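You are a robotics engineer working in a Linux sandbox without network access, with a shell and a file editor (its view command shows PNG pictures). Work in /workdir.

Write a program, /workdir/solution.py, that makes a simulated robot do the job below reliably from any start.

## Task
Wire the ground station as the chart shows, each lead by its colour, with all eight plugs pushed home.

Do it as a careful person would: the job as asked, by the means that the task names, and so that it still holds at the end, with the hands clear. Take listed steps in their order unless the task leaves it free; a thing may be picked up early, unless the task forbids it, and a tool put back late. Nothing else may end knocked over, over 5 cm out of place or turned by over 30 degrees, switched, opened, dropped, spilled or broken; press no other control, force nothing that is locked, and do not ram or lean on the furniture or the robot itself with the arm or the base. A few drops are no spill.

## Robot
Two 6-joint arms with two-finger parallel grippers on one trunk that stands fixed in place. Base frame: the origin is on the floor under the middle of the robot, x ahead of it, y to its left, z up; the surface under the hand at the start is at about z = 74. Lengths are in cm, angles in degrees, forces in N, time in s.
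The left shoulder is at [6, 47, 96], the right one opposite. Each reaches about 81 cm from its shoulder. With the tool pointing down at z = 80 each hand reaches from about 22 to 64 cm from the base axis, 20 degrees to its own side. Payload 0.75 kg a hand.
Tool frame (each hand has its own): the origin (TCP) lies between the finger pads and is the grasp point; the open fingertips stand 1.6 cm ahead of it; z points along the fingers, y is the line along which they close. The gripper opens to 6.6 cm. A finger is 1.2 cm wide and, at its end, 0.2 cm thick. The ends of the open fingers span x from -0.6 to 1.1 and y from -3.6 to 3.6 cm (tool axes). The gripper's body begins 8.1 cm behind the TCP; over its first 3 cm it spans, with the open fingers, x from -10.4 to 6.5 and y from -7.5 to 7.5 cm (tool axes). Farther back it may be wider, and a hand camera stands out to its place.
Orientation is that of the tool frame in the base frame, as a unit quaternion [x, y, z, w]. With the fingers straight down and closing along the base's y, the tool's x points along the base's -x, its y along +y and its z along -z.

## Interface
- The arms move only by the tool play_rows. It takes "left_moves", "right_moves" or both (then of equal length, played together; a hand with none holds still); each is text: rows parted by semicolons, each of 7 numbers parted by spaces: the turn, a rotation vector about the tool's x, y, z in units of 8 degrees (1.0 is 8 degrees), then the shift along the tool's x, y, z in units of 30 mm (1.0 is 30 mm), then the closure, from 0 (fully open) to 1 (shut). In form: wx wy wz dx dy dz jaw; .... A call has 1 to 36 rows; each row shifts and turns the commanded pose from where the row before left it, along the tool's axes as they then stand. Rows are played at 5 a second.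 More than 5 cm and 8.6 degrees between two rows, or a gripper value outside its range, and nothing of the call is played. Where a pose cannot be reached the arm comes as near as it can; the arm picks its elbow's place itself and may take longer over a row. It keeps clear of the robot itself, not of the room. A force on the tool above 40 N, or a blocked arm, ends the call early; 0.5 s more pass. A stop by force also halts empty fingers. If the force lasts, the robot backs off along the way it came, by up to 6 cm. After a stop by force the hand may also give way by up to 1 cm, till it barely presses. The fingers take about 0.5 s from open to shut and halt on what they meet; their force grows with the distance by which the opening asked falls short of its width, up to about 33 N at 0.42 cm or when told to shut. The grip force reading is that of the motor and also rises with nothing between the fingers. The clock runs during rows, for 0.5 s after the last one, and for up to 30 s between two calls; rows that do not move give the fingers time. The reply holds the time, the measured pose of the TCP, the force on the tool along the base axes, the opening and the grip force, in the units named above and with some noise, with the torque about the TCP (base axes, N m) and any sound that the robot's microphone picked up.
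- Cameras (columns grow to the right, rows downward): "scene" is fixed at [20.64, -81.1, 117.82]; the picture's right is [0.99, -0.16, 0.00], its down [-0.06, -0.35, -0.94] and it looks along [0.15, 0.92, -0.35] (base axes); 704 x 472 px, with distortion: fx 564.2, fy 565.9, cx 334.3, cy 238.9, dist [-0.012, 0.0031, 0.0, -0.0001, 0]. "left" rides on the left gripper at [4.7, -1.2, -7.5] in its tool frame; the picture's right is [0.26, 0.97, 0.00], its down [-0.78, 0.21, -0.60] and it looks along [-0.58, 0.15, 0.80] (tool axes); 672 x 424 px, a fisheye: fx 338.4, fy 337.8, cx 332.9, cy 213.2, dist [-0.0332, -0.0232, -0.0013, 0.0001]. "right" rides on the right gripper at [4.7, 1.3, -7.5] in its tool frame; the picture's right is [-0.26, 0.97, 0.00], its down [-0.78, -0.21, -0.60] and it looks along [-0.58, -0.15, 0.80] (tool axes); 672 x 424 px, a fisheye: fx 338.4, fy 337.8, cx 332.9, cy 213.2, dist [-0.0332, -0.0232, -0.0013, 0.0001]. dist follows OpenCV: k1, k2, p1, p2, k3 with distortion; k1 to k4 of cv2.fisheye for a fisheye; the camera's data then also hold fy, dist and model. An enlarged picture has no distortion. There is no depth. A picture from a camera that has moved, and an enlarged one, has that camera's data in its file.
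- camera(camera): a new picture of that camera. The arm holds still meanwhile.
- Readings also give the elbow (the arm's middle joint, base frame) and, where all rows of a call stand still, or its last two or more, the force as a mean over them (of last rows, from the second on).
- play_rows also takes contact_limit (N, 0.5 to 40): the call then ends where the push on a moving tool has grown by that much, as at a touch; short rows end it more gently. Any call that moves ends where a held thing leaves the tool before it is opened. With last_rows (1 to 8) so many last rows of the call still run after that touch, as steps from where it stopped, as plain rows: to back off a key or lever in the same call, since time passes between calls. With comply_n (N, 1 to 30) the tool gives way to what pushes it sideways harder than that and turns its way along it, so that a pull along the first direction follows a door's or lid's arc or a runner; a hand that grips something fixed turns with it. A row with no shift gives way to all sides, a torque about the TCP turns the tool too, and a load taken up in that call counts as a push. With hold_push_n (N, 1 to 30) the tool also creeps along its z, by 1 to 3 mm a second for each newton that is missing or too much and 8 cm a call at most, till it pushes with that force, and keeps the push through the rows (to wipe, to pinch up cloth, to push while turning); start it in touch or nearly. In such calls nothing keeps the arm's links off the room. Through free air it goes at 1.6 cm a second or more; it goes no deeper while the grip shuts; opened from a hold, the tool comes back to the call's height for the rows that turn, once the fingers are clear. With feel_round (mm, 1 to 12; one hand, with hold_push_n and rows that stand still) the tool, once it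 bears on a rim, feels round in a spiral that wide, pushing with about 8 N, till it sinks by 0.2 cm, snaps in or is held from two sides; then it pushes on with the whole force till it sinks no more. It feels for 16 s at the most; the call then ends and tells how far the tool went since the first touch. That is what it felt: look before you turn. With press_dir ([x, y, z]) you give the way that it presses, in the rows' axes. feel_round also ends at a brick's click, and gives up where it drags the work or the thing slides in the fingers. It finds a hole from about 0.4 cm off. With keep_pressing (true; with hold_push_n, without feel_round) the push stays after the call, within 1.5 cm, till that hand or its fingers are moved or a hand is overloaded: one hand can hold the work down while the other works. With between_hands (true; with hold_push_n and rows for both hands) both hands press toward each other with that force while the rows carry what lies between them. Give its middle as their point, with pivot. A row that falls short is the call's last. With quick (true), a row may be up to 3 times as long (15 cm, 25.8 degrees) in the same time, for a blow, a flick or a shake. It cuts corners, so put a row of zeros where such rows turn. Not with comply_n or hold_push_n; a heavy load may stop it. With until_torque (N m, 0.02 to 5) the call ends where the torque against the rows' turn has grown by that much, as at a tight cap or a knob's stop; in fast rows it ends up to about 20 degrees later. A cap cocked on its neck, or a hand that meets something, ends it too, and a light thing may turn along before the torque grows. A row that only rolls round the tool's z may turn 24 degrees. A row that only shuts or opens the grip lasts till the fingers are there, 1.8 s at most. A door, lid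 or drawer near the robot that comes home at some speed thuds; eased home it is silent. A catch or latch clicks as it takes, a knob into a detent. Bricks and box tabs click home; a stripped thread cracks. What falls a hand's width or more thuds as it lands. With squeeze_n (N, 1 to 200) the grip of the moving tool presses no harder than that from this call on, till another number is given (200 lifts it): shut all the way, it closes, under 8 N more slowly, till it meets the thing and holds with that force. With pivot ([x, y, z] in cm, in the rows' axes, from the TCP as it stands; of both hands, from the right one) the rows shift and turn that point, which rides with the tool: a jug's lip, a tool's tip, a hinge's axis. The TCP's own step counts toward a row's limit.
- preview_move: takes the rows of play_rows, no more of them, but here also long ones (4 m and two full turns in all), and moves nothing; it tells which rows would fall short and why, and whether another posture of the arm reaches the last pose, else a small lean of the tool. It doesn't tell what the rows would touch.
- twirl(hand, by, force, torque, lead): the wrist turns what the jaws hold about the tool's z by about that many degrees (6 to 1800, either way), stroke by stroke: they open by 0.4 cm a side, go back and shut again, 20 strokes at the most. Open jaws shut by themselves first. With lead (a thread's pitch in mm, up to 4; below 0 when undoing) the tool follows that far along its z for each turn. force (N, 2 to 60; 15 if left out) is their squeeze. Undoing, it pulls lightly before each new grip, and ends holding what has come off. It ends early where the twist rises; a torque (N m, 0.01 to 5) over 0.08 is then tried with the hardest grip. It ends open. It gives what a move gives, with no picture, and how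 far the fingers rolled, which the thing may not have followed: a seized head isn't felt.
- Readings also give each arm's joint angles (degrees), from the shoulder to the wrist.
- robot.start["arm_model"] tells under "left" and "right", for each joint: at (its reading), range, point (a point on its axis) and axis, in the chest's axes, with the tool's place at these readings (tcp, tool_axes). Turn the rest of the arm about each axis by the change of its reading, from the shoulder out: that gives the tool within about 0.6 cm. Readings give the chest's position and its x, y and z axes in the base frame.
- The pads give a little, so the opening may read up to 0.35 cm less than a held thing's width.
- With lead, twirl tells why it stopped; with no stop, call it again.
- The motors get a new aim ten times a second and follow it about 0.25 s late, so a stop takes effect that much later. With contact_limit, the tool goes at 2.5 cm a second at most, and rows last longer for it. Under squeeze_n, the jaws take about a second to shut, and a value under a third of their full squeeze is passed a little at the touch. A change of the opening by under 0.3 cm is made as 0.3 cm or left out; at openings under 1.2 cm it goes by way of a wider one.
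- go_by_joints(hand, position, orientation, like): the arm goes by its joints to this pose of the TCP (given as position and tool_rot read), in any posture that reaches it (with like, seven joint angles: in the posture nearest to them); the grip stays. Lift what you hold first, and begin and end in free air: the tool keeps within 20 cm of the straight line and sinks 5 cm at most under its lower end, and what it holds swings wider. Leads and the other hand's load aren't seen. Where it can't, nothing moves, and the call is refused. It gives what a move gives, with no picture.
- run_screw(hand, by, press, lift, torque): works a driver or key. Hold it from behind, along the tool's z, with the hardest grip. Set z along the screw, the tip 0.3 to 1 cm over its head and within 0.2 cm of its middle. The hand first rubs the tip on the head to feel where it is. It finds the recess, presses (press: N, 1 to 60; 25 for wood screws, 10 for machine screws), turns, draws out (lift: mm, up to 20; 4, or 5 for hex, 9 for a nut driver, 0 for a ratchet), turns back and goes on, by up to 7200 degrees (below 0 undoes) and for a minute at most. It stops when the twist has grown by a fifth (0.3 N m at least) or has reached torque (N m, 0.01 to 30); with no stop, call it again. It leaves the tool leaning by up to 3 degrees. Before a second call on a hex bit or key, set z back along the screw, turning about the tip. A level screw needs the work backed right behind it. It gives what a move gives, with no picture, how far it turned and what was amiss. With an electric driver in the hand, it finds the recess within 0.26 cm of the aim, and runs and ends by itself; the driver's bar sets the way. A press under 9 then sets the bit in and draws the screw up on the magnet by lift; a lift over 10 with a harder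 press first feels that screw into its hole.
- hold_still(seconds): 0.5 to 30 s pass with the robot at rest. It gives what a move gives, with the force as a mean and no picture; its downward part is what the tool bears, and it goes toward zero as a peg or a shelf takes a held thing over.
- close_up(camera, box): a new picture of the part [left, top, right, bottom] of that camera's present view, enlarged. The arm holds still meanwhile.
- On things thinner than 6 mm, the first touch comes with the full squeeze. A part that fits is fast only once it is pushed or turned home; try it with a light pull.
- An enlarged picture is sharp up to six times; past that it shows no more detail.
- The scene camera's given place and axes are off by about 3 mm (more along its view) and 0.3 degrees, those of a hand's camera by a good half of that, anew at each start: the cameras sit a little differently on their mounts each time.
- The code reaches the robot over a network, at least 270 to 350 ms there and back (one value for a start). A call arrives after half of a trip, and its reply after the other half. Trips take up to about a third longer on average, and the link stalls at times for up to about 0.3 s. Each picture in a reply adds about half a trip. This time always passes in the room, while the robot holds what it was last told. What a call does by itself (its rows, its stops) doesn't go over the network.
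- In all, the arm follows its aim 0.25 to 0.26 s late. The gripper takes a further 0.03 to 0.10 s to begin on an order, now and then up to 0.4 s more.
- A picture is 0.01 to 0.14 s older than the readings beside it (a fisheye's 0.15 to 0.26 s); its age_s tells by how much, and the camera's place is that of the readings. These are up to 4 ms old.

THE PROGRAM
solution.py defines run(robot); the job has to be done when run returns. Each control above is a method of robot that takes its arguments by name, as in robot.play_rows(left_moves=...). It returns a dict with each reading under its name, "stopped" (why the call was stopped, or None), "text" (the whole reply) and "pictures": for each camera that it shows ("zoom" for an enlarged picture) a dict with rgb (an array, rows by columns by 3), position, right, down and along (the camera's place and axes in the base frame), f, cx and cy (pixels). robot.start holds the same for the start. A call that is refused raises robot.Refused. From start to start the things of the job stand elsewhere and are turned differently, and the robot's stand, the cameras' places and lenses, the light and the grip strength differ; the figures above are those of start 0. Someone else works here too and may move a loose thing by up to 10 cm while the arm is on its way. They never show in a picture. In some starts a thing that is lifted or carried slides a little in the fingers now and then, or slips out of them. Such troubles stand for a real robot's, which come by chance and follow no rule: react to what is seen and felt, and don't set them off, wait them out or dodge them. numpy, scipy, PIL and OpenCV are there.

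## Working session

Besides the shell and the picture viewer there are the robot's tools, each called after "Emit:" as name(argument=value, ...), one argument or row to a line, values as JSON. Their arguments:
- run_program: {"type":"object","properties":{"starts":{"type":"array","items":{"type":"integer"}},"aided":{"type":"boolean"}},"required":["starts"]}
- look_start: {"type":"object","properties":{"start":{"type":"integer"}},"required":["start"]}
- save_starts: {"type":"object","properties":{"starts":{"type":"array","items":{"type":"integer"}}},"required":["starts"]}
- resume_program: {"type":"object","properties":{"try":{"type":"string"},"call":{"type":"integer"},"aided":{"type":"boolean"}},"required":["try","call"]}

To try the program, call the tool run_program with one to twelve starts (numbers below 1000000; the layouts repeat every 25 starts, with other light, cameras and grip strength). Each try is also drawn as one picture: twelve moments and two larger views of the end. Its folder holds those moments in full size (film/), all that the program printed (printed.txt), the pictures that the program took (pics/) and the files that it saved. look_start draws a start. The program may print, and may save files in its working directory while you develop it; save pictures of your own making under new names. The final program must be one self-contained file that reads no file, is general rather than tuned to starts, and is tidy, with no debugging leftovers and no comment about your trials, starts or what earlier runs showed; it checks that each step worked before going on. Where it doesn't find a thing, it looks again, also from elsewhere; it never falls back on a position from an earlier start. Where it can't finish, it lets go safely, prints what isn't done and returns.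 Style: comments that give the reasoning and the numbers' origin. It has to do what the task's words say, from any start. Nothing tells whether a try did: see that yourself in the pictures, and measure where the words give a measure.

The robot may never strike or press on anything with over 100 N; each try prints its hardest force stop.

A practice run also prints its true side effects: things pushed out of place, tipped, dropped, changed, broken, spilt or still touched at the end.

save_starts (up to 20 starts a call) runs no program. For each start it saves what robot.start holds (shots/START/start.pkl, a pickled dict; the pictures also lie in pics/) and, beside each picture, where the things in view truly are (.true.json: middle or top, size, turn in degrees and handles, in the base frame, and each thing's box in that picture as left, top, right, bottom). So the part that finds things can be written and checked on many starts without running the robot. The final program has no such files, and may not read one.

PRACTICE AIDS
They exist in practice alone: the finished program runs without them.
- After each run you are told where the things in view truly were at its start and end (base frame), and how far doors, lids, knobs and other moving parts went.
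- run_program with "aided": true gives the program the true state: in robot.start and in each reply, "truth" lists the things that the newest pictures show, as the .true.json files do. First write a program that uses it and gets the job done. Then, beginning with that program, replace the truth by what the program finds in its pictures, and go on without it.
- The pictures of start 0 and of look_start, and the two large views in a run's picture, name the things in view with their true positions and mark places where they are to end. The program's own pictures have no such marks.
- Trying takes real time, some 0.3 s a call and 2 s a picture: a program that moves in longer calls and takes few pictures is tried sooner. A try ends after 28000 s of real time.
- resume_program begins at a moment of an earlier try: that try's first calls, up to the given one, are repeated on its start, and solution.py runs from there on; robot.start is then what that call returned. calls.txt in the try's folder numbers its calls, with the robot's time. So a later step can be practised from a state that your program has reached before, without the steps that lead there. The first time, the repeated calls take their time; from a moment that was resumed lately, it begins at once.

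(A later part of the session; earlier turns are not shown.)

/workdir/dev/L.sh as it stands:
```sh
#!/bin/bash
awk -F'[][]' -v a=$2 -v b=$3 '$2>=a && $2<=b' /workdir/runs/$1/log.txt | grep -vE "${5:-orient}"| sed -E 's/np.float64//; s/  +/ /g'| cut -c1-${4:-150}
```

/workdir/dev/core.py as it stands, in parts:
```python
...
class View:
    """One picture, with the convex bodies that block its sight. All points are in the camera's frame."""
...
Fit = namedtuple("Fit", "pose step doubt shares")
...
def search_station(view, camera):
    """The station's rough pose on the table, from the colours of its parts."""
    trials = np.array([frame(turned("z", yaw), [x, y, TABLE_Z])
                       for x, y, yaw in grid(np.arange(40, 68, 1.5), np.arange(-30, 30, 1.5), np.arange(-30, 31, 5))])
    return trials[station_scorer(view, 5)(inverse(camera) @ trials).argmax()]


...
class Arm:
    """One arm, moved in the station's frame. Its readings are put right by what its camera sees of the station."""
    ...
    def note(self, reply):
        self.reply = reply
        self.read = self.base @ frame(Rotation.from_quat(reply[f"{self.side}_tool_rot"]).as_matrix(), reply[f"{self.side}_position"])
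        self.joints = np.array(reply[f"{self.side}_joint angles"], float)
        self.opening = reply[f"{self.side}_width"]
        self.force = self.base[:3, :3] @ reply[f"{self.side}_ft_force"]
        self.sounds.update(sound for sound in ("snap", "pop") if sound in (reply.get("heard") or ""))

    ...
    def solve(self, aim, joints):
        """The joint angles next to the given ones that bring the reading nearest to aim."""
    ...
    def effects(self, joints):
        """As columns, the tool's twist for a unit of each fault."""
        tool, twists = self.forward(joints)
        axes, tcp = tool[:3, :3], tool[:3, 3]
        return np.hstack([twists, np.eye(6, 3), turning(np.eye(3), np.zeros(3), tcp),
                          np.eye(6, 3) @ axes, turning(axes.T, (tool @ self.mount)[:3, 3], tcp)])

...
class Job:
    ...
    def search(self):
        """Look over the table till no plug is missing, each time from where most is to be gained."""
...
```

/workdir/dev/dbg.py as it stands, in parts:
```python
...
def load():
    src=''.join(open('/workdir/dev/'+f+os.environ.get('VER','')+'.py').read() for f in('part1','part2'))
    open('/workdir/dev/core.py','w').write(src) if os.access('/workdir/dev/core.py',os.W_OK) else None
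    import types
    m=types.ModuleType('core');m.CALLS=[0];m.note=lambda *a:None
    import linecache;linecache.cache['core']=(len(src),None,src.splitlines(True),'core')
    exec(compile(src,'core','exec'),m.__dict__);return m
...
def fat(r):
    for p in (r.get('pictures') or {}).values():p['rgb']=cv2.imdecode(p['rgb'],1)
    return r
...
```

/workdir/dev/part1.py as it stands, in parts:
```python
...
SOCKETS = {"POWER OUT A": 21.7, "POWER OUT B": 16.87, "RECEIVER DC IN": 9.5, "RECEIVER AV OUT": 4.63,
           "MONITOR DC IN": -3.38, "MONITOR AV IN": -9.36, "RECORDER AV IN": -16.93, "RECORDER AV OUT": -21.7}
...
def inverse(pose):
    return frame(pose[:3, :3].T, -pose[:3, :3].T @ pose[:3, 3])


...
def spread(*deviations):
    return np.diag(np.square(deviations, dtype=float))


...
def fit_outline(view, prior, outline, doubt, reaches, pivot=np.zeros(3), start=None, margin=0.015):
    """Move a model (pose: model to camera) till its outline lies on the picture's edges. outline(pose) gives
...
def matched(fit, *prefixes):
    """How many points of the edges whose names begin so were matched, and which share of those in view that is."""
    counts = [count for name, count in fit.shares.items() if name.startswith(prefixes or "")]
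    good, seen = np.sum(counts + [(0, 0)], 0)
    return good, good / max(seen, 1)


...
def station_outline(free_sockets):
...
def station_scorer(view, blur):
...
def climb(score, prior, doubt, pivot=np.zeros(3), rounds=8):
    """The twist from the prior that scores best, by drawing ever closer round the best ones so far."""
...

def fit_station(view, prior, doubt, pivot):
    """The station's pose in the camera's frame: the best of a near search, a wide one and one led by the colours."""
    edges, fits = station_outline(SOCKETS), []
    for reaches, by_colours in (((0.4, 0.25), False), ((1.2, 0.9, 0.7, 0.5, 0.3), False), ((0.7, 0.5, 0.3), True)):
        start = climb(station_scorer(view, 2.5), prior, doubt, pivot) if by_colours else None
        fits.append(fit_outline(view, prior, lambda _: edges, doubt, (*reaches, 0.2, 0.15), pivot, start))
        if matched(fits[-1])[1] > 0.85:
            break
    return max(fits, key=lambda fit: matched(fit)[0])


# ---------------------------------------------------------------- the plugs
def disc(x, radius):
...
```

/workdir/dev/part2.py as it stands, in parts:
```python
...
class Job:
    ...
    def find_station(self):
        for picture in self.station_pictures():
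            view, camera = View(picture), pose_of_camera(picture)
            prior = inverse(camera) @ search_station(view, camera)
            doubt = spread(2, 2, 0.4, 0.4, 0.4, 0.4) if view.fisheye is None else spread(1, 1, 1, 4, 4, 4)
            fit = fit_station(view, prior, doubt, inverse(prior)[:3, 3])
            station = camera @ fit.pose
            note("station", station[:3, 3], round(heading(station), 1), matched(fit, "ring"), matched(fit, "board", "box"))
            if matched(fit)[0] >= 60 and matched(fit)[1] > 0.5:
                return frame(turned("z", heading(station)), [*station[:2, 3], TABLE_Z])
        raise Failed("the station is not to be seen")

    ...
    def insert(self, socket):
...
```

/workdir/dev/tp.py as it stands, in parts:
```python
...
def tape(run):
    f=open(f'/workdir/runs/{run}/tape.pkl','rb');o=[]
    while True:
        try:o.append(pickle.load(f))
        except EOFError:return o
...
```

```bash
cd /workdir; dev/L.sh 020_start26 0 9 170 'loose|order|relay'; dev/L.sh 020_start26 60 77 170 'loose|order|relay'; echo; dev/L.sh 020_start46 218 232 170 'loose'; echo; dev/L.sh 020_start45 24 35 170 loose;echo; dev/L.sh 020_start45 253 260 170 loose
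```

```text
[0] station [45.45 -0.01 74.01] 4.4 (np.int64(91), (0.325)) (np.int64(55), np.float64(0.2777777777777778))
[1] station [45.44 -0.02 74. ] 4.4 (np.int64(85), (0.30357142857142855)) (np.int64(55), np.float64(0.2777777777777778))
[2] station [46.5 -2.77 74.59] 1.8 (np.int64(164), (0.5857142857142857)) (np.int64(129), np.float64(0.6515151515151515))
[5] orient ok [117. 0.98 52. 0.88] [-0.22 0.92 -0.1 -0.75 -1.47 -1.43] 2.0 sd [0.2 0.46 0.17 1.05 0.47 0.55]
[7] orient BAD [135. 0.97 56. 1. ] [ 0.38 1.43 0.11 -2.25 -0.96 -1.41] 25.3 sd [0.14 0.25 0.14 0.39 0.35 0.3 ]
[9] orient ok [131. 0.66 93. 0.88] [-0.48 0.21 -0.19 -0.95 0.43 0.17] 12.5 sd [0.15 0.16 0.12 0.36 0.36 0.15]
[9] ===== red [-5.7 7.6] left 25 [-17. 21.]
[61] orient ok [140. 1. 51. 1.] [-0.1 -0.01 -0.01 -0. 0.05 0.01] 1.9 sd [0.08 0.08 0.08 0.13 0.18 0.12]
[63] orient ok [138. 1. 71. 0.95] [ 0.02 0.05 0.03 -0.03 -0.05 -0.09] 1.3 sd [0.06 0.06 0.05 0.11 0.17 0.07]
[63] ===== yellow [ -8.2 -10.1] right 35 RECEIVER AV OUT
[66] orient BAD [ 6. 0.09 19. 0.45] [ 0.23 0.5 0.17 0.05 -0.83 -0.1 ] 3.9 sd [0.21 0.13 0.15 0.38 0.41 0.44]
[68] plug [(89, 108), (14, 14), (12, 13)] [-0.4 0.04 0.14 -0.26 -3.48 0.6 ]
[69] down [-4.3 -7.7 4.2] [ 0.08 -0.01 0.1 ]
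[70] width 1.28
[73] orient BAD [46. 0.32 86. 0.91] [-0.42 0.42 0.19 -0.51 -0.22 0.48] 9.5 sd [0.04 0.14 0.06 0.13 0.39 0.2 ]
[74] plug [(75, 107), (18, 18), (15, 20)] [ -0.08 -0.23 -0.21 0.04 -10.57 -0.01]
[74] mouth BAD [(0, 26), (0, 24), (5, 24)] [ 0.13 -0.16 -0.05 -0.14 0.05 -0.15] 0.4
[76] plug [(78, 107), (18, 18), (8, 20)] [-0.01 0. 0.01 0.25 -0.11 0.07]
[76] mouth BAD [(4, 36), (0, 24), (0, 24)] [-0.01 -0.18 -0.16 -0.13 0.09 -0.02] 0.7
[76] FAILED the socket is not where it should be

[218] plug [(84, 108), (17, 17), (0, 24)] [ 0.04 0.03 0.01 0.34 -0.72 0.17]
[218] gap RECEIVER AV OUT -0.04 0.81
[218] order 44.8 black 18 ('MONITOR DC IN', (9.4)) [1. 0. 0.] [1. 0. 0.]
[218] ===== black [-11.2 17.6] left 35 MONITOR DC IN
[221] orient ok [59. 0.97 31. 0.7 ] [ 0.12 -0.48 0.3 -0.62 -0.56 0. ] 3.0 sd [0.1 0.12 0.17 0.15 0.62 0.35]
[223] plug [(69, 107), (12, 12), (4, 6)] [ 0.17 0.06 -0.12 3.66 0.51 -0.48]
[224] down [-5. 4.9 7.4] [ 0.03 -0.2 -0.16]
[225] width 1.3
[228] orient BAD [15. 0.6 38. 0.79] [-0.38 -0.13 -0.28 0.09 0.17 -0. ] 4.2 sd [0.04 0.05 0.06 0.08 0.54 0.13]
[229] plug [(73, 107), (10, 10)] [-0.03 0.17 -0.03 -0.24 -1.15 -0.15]
[229] mouth BAD [(2, 7)] [ 0.01 -0.19 0.13 -0.1 0.16 -0.15] 0.9
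[231] plug [(75, 109), (12, 12), (0, 1)] [ 0.05 0.02 -0.03 0.27 -0.93 -0.02]
[231] mouth BAD [(6, 27), (6, 38)] [ 0.09 -0.05 0.13 -0.04 -0.02 -0.06] 0.3
[231] FAILED the socket is not where it should be

[24] orient ok [120. 1. 59. 1.] [ 0.07 0.01 0.03 -0. 0.24 0.08] 0.5 sd [0.17 0.22 0.14 0.32 0.41 0.31]
[24] order 16.2 red 8 ('POWER OUT B', (0.0)) [0 0 0 0 0 0 0 0] [0. 0. 0. 0. 0. 0. 0. 0.]
[24] ===== red [-8.1 8.3] left 25 POWER OUT B
[26] orient ok [40. 1. 36. 1.] [-0.1 0.05 0.08 -0.28 0.2 -0.24] 1.5 sd [0.1 0.1 0.08 0.2 0.4 0.32]
[28] plug [(97, 107), (15, 16), (14, 14)] [ 0.13 0.11 -0.06 0.78 1.17 1.26]
[29] down [-6.4 9.5 4.2] [0.22 0.09 0.21]
[30] width 1.29
[33] orient ok [42. 0.95 45. 0.96] [-0.12 0.1 0.11 -0.06 0.16 -0.28] 3.3 sd [0.05 0.03 0.04 0.15 0.31 0.22]
[34] plug [(70, 104), (19, 20), (20, 20)] [ -0.07 0.12 -0.26 0.42 -17.02 0.89]
[34] mouth ok [(26, 29), (40, 40)] [-0.01 0.02 0.02 0.05 0.01 0.09] 0.7
[34] FAILED the plug sits badly in the fingers

[253] width 1.29
[255] TEXT heard: pop
[256] orient ok [61. 0.88 32. 0.8 ] [ 0.01 -0.03 -0.01 0.03 0.02 0. ] 0.5 sd [0.03 0.02 0.02 0.08 0.16 0.1 ]
[257] plug [(31, 105), (0, 17), (5, 9)] [ 0.25 0.03 0.4 -0.02 -6.06 0.55]
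[257] plug [(52, 114)] [ 0.57 0.04 -0.24 -0.1 19. -0.36]
[257] mouth BAD [(21, 40), (13, 40)] [ 0.01 0.02 0.01 0. -0.01 0.02] 0.3
[259] plug [(46, 110)] [ 0.28 0.04 0.41 -0.03 3.45 0.78]
[259] plug [(68, 112)] [-0.52 -0.02 0.75 -0.15 0.48 1.02]
[259] mouth BAD [(1, 2)] [ 0. -0.01 0.01 -0.01 -0.02 -0.01] 0.0
[259] FAILED the socket is not where it should be
```

```bash
cd /workdir; python - <<'EOF'
import glob,re,numpy as np
out=[]
for f in sorted(glob.glob('runs/018_start*/log.txt')+glob.glob('runs/020_start*/log.txt')):
    tilt=None;first=False;prev=None
    for l in open(f):
        if '=====' in l:
            g=re.search(r'(left|right) (-?\d+) ',l);tilt=int(g[2]);first=True
        if '] plug [' in l:prev=l
        if 'mouth' in l and first:
            first=False;v=list(map(float,prev[prev.rindex('[')+1:prev.rindex(']')].split()));out.append((tilt,v[4],v[0],v[2]))
o=np.array(out)
for t in(15,25,35):
    p=np.sort(o[o[:,0]==t,1]);print(t,len(p),np.round(np.percentile(p,[5,25,50,75,95]),1),np.round(p[:6]),np.round(p[-5:]))
EOF
grep -l "sits badly" runs/01[6-9]*/log.txt runs/020*/log.txt; grep -h -B2 "sits badly" runs/01[6-9]*/log.txt runs/020*/log.txt | grep "plug \[" | cut -c1-130
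python - <<'EOF'
import glob,pickle,collections,re
for d in sorted(glob.glob('/workdir/runs/020_start*')):
    f=open(d+'/tape.pkl','rb');pickle.load(f);n=0;o=[]
    while True:
        try:r=pickle.load(f)
        except EOFError:break
        n+=1
        for l in r.get('text','').splitlines():
            if 'out of reach' in l or 'short' in l:
                o.append(f"{n}{'B' if 'body' in l else 'J'+''.join(re.findall(r'joint (\d)',l)[:1]) if 'joint' in l else '?'}{max(map(float,re.findall(r'by ([\d.]+) cm',l)),default=0):.0f}")
    print(d[-2:],' '.join(o))
EOF
```

```text
15 66 [-4.9 -3.2 -1.5 -0.9  0.3] [-11.  -8.  -6.  -5.  -5.  -5.] [-0.  1.  2.  4.  5.]
25 132 [-4.7 -3.4 -2.1 -0.7  2.3] [-23. -17.  -9.  -6.  -6.  -5.] [ 3.  8. 15. 15. 19.]
35 32 [-10.3  -3.4  -1.4  -0.2   0.1] [-26. -11. -10.  -7.  -6.  -5.] [0. 0. 0. 0. 8.]
runs/017_start0/log.txt
runs/017_start21/log.txt
runs/017_start7/log.txt
runs/018_start7/log.txt
runs/020_start26/log.txt
runs/020_start36/log.txt
runs/020_start39/log.txt
runs/020_start45/log.txt
[14] plug [(37, 107), (20, 20), (3, 14)] [ 0.08 -0.05 -0.06 -0.25 -7.11 -1.04]
[182] plug [(39, 109), (11, 11)] [ 0.13 -0.02 -0.06  0.05 -2.72 -0.12]
[245] plug [(84, 113), (3, 3)] [-0.13 -0.    0.04 -0.17  6.91 -0.77]
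[418] plug [(45, 106), (17, 17), (2, 9)] [-0.09 -0.01 -0.13 -0.12 -2.28 -0.35]
[309] plug [(66, 107), (7, 7), (18, 26)] [ -0.18   0.17  -0.34  -1.16 -26.32  -0.08]
[177] plug [(63, 107), (14, 14), (18, 22)] [  0.03  -0.24  -0.51   0.97 -22.54   1.46]
[34] plug [(70, 104), (19, 20), (20, 20)] [ -0.07   0.12  -0.26   0.42 -17.02   0.89]
25 459J61 461J61 463J61 468J62 470J61 472J60 476J50 477J61 479J61 481J61 484J51 485J51 486J61 488J61 490J61 494J51 495J62 497J61 499J61 669J61 671J61 673J60 678J62 680J61 682J61 687J62 689J61 691J61 696J61 698J61 700J61 704J51
26 289B1 290B0 393B0 394B1 396B1 397B1 453B0 461J61 463B0 471B0 473B0 479J61 481J61 483J61 487J51 488J61 492B0 670B0 677B1 681B0 685J22 690B0 699B0 705B1 707B0 709B0 719B1 752?3 833?1
36 
39 
41 
42 
43 
44 
45 
46 509B1 511B0 513B0 522B0
47 
48 
```

```bash
cd /workdir; cat dev/t_st2.py; ls shots | tr '\n' ' '
```

```text
import sys;sys.path.insert(0,'/workdir/dev')
import dbg,pickle,numpy as np,time
m=dbg.load();m.SHOW=lambda *a:None
class R:Refused=Exception
for n in range(25):
    st=pickle.load(open(f'/workdir/shots/{n}/start.pkl','rb'));out=[]
    for cam in sys.argv[1:]:
        job=m.Job.__new__(m.Job);job.station_pictures=lambda:[st['pictures'][cam]];log=[];m.note=lambda *a:log.append(a)
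        try:job.find_station();ok=''
        except m.Failed:ok='NO'
        a=log[0];out.append(f"{cam[0]} {a[1][:2].round(1)} {a[2]} {a[3][0]}/{a[3][1]:.2f} {a[4][0]}/{a[4][1]:.2f} {ok}")
    print(n,' | '.join(out))
0 1 10 11 12 13 14 15 16 17 18 19 2 20 21 22 23 24 3 4 5 6 7 8 9 
```

```bash
cd /workdir; python - <<'EOF'
import re
p=open('dev/part1.py').read()
old=p[p.index('def fit_station('):p.index('# ---------------------------------------------------------------- the plugs')]
new='''def fit_station(view, prior, doubt, pivot):
    """The station's pose in the camera's frame: the best of a near search, a wide one and one led by the colours."""
    edges, fits = station_outline(SOCKETS), []
    for reaches, by_colours in (((0.4, 0.25), False), ((1.2, 0.9, 0.7, 0.5, 0.3), False), ((0.7, 0.5, 0.3), True)):
        start = climb(station_scorer(view, 2.5), prior, doubt, pivot) if by_colours else None
        fits.append(fit_outline(view, prior, lambda _: edges, doubt, (*reaches, 0.2, 0.15), pivot, start))
        if matched(fits[-1])[1] > 0.85 and np.trace(doubt) < 1.5:
            break
    return max(fits, key=lambda fit: matched(fit)[0])


'''
p=p.replace(old,new);open('dev/part1.py','w').write(p)
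p=open('dev/part2.py').read()
old=p[p.index("            doubt = spread(2, 2, 0.4, 0.4, 0.4, 0.4) if"):p.index("            station = camera @ fit.pose")]
new='''            if view.fisheye is None:
                fit = fit_station(view, prior, spread(1.5, 1.5, 0.5, 0.3, 0.3, 3), np.zeros(3))
            else:
                fit = fit_station(view, prior, spread(1, 1, 1, 4, 4, 4), inverse(prior)[:3, 3])
'''
p=p.replace(old,new);open('dev/part2.py','w').write(p)
EOF
cat > dev/t_st3.py <<'EOF'
import sys,glob;sys.path.insert(0,'/workdir/dev')
import dbg,pickle,numpy as np,time
m=dbg.load();m.SHOW=lambda *a:None
S={int(d.split('/')[-1]):(d+'/start.pkl',0) for d in glob.glob('/workdir/shots/*')}
S.update({int(d.split('start')[-1]):(d+'/tape.pkl',1) for d in glob.glob('/workdir/runs/0[12][089]_start*') if int(d.split('start')[-1])>24})
true={1:(45.5,0),8:(45.5,-5),6:(55.5,0),7:(55.5,-15),18:(55.5,-15),9:(50.5,-15),22:(50.5,-15),13:(50.5,-10),14:(50.5,-10),19:(50.5,-10)}
out=[]
for n in sorted(S)[int(sys.argv[2])::2]:
    st=pickle.load(open(S[n][0],'rb'));st=dbg.fat(st) if S[n][1] else st
    job=m.Job.__new__(m.Job);job.station_pictures=lambda:[st['pictures'][sys.argv[1]]];log=[];m.note=lambda *a:log.append(a)
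    try:job.find_station();ok=''
    except m.Failed:ok='NO'
    a=log[0];e=a[1][:2]-true.get(n%25,(50.5,-5));out.append(f"{n}:{e[0]:.1f},{e[1]:.1f},{a[2]}|{a[3][1]:.2f}/{a[4][1]:.2f}{ok}")
print('  '.join(out))
EOF
python dev/t_st3.py scene 0 & python dev/t_st3.py scene 1; wait
```

```text
1:0.5,0.8,0.4|0.71/0.94  3:-0.5,-0.5,-0.2|1.00/0.97  5:-0.2,-0.8,-0.2|1.00/0.91  7:-0.1,-1.0,-0.4|1.00/0.97  9:-0.7,-0.1,0.1|0.99/0.97  11:-0.6,-0.1,-0.2|0.87/0.85  13:-0.3,-0.5,-0.5|1.00/0.94  15:0.5,-0.1,-0.3|1.00/0.97  17:-0.4,-0.4,-0.1|0.95/0.94  19:0.5,-1.2,0.2|0.66/0.69  21:-0.2,0.3,-0.1|1.00/0.94  23:-0.5,-0.8,-0.0|1.00/0.95  25:0.0,0.0,-0.1|0.99/0.95  27:0.4,-0.1,-0.4|0.99/0.95  30:-0.2,-1.8,-0.4|0.99/0.89  33:0.2,-0.4,-0.1|0.96/0.97  35:-0.3,-0.5,-0.3|0.97/0.92  37:0.2,-1.4,0.1|0.94/0.88  39:0.5,0.7,0.3|1.00/0.93  41:-0.1,-0.5,0.2|0.90/0.92  43:-0.6,0.1,0.3|0.98/0.93  45:-0.1,-0.3,-0.1|1.00/0.93  47:-0.3,-0.3,0.1|0.66/0.69
0:-0.1,-1.3,-0.0|0.97/0.96  2:1.0,-0.7,-0.2|1.00/0.93  4:-0.4,-0.6,-0.5|1.00/0.96  6:-0.1,-0.3,0.1|1.00/0.95  8:0.7,-0.2,-0.2|1.00/0.95  10:0.1,-0.9,-0.4|1.00/0.93  12:-0.0,-0.8,0.0|0.86/0.88  14:0.4,0.3,0.0|0.89/0.88  16:0.7,0.0,-0.2|0.94/0.94  18:-1.2,-0.3,0.2|1.00/0.97  20:-0.5,-0.3,0.0|1.00/0.95  22:0.1,-0.7,0.3|0.96/0.89  24:0.1,-0.7,-0.4|0.87/0.63  26:-0.4,0.1,-0.1|0.57/0.59  29:-0.8,-0.6,0.1|0.96/0.92  31:-0.4,-0.4,0.0|1.00/0.95  34:0.6,-0.6,-0.1|0.99/0.94  36:-0.1,-0.5,-0.2|0.84/0.85  38:0.2,-0.7,-0.4|1.00/0.97  40:-0.1,-0.5,-0.2|1.00/0.97  42:-0.5,-0.3,0.2|0.95/0.93  44:0.4,-0.3,0.1|0.74/0.74  46:-0.2,-0.6,0.1|0.89/0.93  48:-0.2,-0.1,0.2|0.93/0.94
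```

```bash
cd /workdir; python - <<'EOF'
p=open('dev/part2.py').read()
old=p[p.index("            prior = inverse(camera) @ search_station(view, camera)"):p.index('            note("station"')]
new='''            seen = inverse(camera) @ search_station(view, camera)
            for _ in range(2):
                if view.fisheye is None:
                    fit = fit_station(view, seen, spread(1.5, 1.5, 0.5, 0.3, 0.3, 3), np.zeros(3))
                else:
                    fit = fit_station(view, seen, spread(1, 1, 1, 4, 4, 4), inverse(seen)[:3, 3])
                seen = fit.pose
            station = camera @ seen
'''
p=p.replace(old,new);open('dev/part2.py','w').write(p)
EOF
python dev/t_st3.py scene 0 & python dev/t_st3.py scene 1; wait
```

```text
1:0.5,0.7,0.4|0.71/0.95  3:-0.6,-0.6,-0.3|1.00/0.97  5:-0.3,-0.9,-0.3|1.00/0.91  7:-0.2,-1.1,-0.4|1.00/0.97  9:-0.8,-0.3,0.0|0.99/0.97  11:-0.6,-0.1,-0.2|0.87/0.85  13:-0.3,-0.6,-0.6|1.00/0.94  15:0.3,-0.3,-0.4|1.00/0.97  17:-0.4,-0.5,-0.1|0.95/0.94  19:0.5,-1.2,0.2|0.66/0.69  21:-0.2,0.2,-0.1|1.00/0.93  23:-0.5,-0.9,-0.1|1.00/0.95  25:-0.0,-0.0,-0.1|0.99/0.96  27:0.4,-0.1,-0.4|0.99/0.96  30:-0.3,-1.9,-0.5|0.99/0.90  33:0.1,-0.4,-0.1|0.96/0.97  35:-0.4,-0.6,-0.3|0.97/0.93  37:0.2,-1.3,0.1|0.94/0.88  39:0.4,0.6,0.3|1.00/0.94  41:-0.1,-0.6,0.1|0.89/0.94  43:-0.6,0.1,0.2|0.98/0.93  45:-0.2,-0.4,-0.1|1.00/0.94  47:-0.3,-0.3,0.1|0.66/0.69
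0:-0.2,-1.4,-0.1|0.97/0.97  2:0.9,-0.8,-0.2|1.00/0.94  4:-0.4,-0.7,-0.5|1.00/0.97  6:-0.2,-0.4,0.0|1.00/0.95  8:0.7,-0.3,-0.2|1.00/0.95  10:0.1,-1.0,-0.5|1.00/0.94  12:-0.0,-0.8,0.0|0.86/0.89  14:0.4,0.3,0.0|0.89/0.89  16:0.6,-0.1,-0.3|0.95/0.94  18:-1.2,-0.5,0.1|1.00/0.97  20:-0.6,-0.4,-0.1|1.00/0.97  22:0.1,-0.7,0.2|0.95/0.89  24:0.1,-0.7,-0.4|0.86/0.63  26:-0.5,0.1,-0.1|0.57/0.60  29:-0.8,-0.6,0.1|0.96/0.93  31:-0.5,-0.5,-0.0|1.00/0.95  34:0.5,-0.6,-0.2|0.99/0.94  36:-0.1,-0.5,-0.2|0.84/0.85  38:0.1,-0.9,-0.5|1.00/0.97  40:-0.2,-0.7,-0.2|1.00/0.97  42:-0.6,-0.4,0.2|0.94/0.94  44:0.3,-0.3,0.1|0.76/0.74  46:-0.2,-0.6,0.0|0.90/0.93  48:-0.2,-0.1,0.2|0.94/0.93
```

```bash
cd /workdir; python - <<'EOF'
p=open('dev/part2.py').read()
old=p[p.index("            seen = inverse(camera) @ search_station(view, camera)"):p.index('            note("station"')]
new='''            prior = inverse(camera) @ search_station(view, camera)
            if view.fisheye is None:
                fit = fit_station(view, prior, spread(1.5, 1.5, 0.5, 0.3, 0.3, 3), np.zeros(3))
            else:
                fit = fit_station(view, prior, spread(1, 1, 1, 4, 4, 4), inverse(prior)[:3, 3])
            station = camera @ fit.pose
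'''
p=p.replace(old,new);open('dev/part2.py','w').write(p)
EOF
cat > dev/t_bad2.py <<'EOF'
import sys,glob,pickle,re;sys.path.insert(0,'/workdir/dev')
import dbg,numpy as np,cv2
m=dbg.load()
class R:Refused=Exception
def view_of(r):
    p=dict(r['pic']);p['rgb']=cv2.imdecode(p['rgb'],1);return m.View(p,r['blockers'])
def good(fit,doubt):
    rings,board=m.matched(fit,'ring'),m.matched(fit,'board');s=fit.step@np.linalg.solve(doubt,fit.step)
    return f"{'ok' if rings[0]>=12 and rings[1]>.6 and board[0]>=12 and s<25 else '--'} {rings[0]}/{rings[1]:.2f} {board[0]}/{board[1]:.2f} n{m.matched(fit)[0]} s{s:.0f} {np.round(fit.step[:3],1)}"
for f in sorted(glob.glob('/workdir/runs/020_start*/log.txt'))[int(sys.argv[1])::2]:
    rb=R();rb.start=dbg.fat(pickle.load(open(f.replace('log.txt','tape.pkl'),'rb')))
    for l in open(f):
        if '] orient' not in l:continue
        n=int(l[1:l.index(']')]);r=pickle.load(open(f.replace('log.txt',f'raw/{n:03d}.pkl'),'rb'));F=r['fits'][0]
        best=max((x for x in r['fits'] if x['caller']=='fit_station'),key=lambda x:sum(c[0] for c in x['shares'].values()))
        old=m.Fit(best['pose'],best['step'],None,best['shares'])
        rings=np.sum([c for k,c in best['shares'].items() if k.startswith('ring')]+[(0,0)],0)
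        if rings[1]<12 or m.matched(old)[1]>0.75 and 'BAD' not in l:continue
        v=view_of(r);arm=m.Arm(rb,r['side'],m.inverse(r['base']));E=arm.effects(r['joints']);D=F['doubt']+E@arm.FAULTS@E.T/8
        b=m.fit_station(v,F['prior'],D,r['pose'][:3,3])
        if m.matched(b)[0]>1.08*m.matched(old)[0] or 'BAD' in l:print(f.split('/')[3][9:],n,good(old,F['doubt']),'=>',good(b,D))
EOF
(python dev/t_bad2.py 0 > /tmp/a.txt & python dev/t_bad2.py 1 > /tmp/b.txt; wait); cat /tmp/a.txt /tmp/b.txt | wc -l;  cat /tmp/a.txt /tmp/b.txt | head -70
```

```text
23
25 546 -- 8/0.62 51/1.00 n82 s0 [ 0.  0. -0.] => ok 15/0.94 50/1.00 n88 s1 [-0.   0.1 -0.1]
25 569 -- 25/0.51 22/0.69 n63 s1 [-0.   0.   0.1] => -- 26/0.58 27/0.87 n67 s1 [-0.   0.3 -0.1]
25 590 -- 6/0.46 31/0.89 n54 s1 [ 0.  -0.1  0.1] => -- 7/0.47 31/0.89 n56 s0 [ 0.1 -0.1  0.1]
43 14 -- 5/0.06 23/1.00 n45 s2 [-0.5 -0.1 -0.2] => -- 6/0.07 23/1.00 n45 s1 [-0.5 -0.3 -0.2]
43 21 -- 2/0.07 14/0.33 n36 s4 [-0.7  0.  -0.5] => -- 2/0.05 39/0.87 n56 s2 [-0.8 -0.1 -0.4]
45 686 -- 8/0.53 72/0.99 n127 s1 [-0.1  0.1 -0. ] => -- 11/0.79 72/0.99 n130 s0 [-0.1  0.1 -0. ]
26 7 -- 135/0.97 56/1.00 n236 s25 [0.4 1.4 0.1] => ok 134/0.97 56/1.00 n235 s7 [0.4 1.3 0.1]
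26 66 -- 6/0.09 19/0.45 n43 s4 [0.2 0.5 0.2] => ok 81/0.91 41/1.00 n147 s10 [-0.3  1.7  0.5]
26 73 -- 46/0.32 86/0.91 n179 s9 [-0.4  0.4  0.2] => -- 71/0.55 66/0.72 n187 s8 [-0.4  1.   0.1]
26 435 -- 13/0.16 3/0.06 n18 s0 [-0.  0. -0.] => ok 82/1.00 53/1.00 n172 s1 [-0.  -0.2 -0.7]
26 549 -- 14/0.35 0/0.00 n14 s0 [-0.  0. -0.] => -- 5/0.05 58/0.77 n92 s4 [-1.1  0.5 -0.9]
26 745 -- 8/0.20 2/0.04 n15 s0 [ 0. -0.  0.] => ok 86/0.75 58/0.92 n178 s8 [-0.1 -0.7 -1.7]
26 751 -- 6/0.15 0/0.00 n7 s1 [-0.1  0.  -0. ] => ok 81/0.79 54/0.79 n162 s5 [-0.3 -0.4 -1.3]
26 753 -- 13/0.33 33/0.97 n71 s5 [-0.2  0.  -0.1] => ok 43/0.96 32/1.00 n99 s1 [-0.3 -0.1 -0. ]
26 765 -- 7/0.17 45/0.88 n71 s7 [-0.2  0.  -0.2] => ok 62/0.94 50/0.98 n146 s2 [ 0.1 -0.2 -0.8]
26 805 -- 0/0.00 5/0.09 n6 s0 [ 0. -0.  0.] => ok 82/0.78 58/0.95 n175 s6 [-0.  -0.5 -1.6]
26 834 -- 14/0.35 0/0.00 n14 s0 [-0.  0. -0.] => ok 58/0.85 46/0.79 n128 s9 [-0.7 -0.5 -1.5]
39 70 -- 83/0.59 74/0.89 n198 s1 [ 0. -0.  0.] => -- 83/0.59 74/0.89 n199 s0 [ 0.  -0.   0.1]
39 217 -- 64/0.56 82/0.87 n189 s0 [ 0. -0.  0.] => -- 63/0.55 83/0.89 n189 s0 [ 0. -0.  0.]
42 334 -- 9/0.75 48/0.96 n79 s0 [ 0.  0. -0.] => ok 12/0.80 50/1.00 n84 s0 [ 0.   0.1 -0.1]
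44 298 -- 10/0.77 40/0.82 n72 s1 [-0.  -0.1  0. ] => ok 15/1.00 47/0.96 n84 s0 [ 0. -0. -0.]
46 228 -- 15/0.60 38/0.79 n92 s4 [-0.4 -0.1 -0.3] => ok 16/0.76 37/0.77 n92 s1 [-0.4 -0.2 -0.3]
46 573 -- 7/0.58 47/0.87 n80 s0 [-0. -0. -0.] => ok 13/1.00 52/0.95 n90 s0 [ 0.1  0.  -0.1]
```

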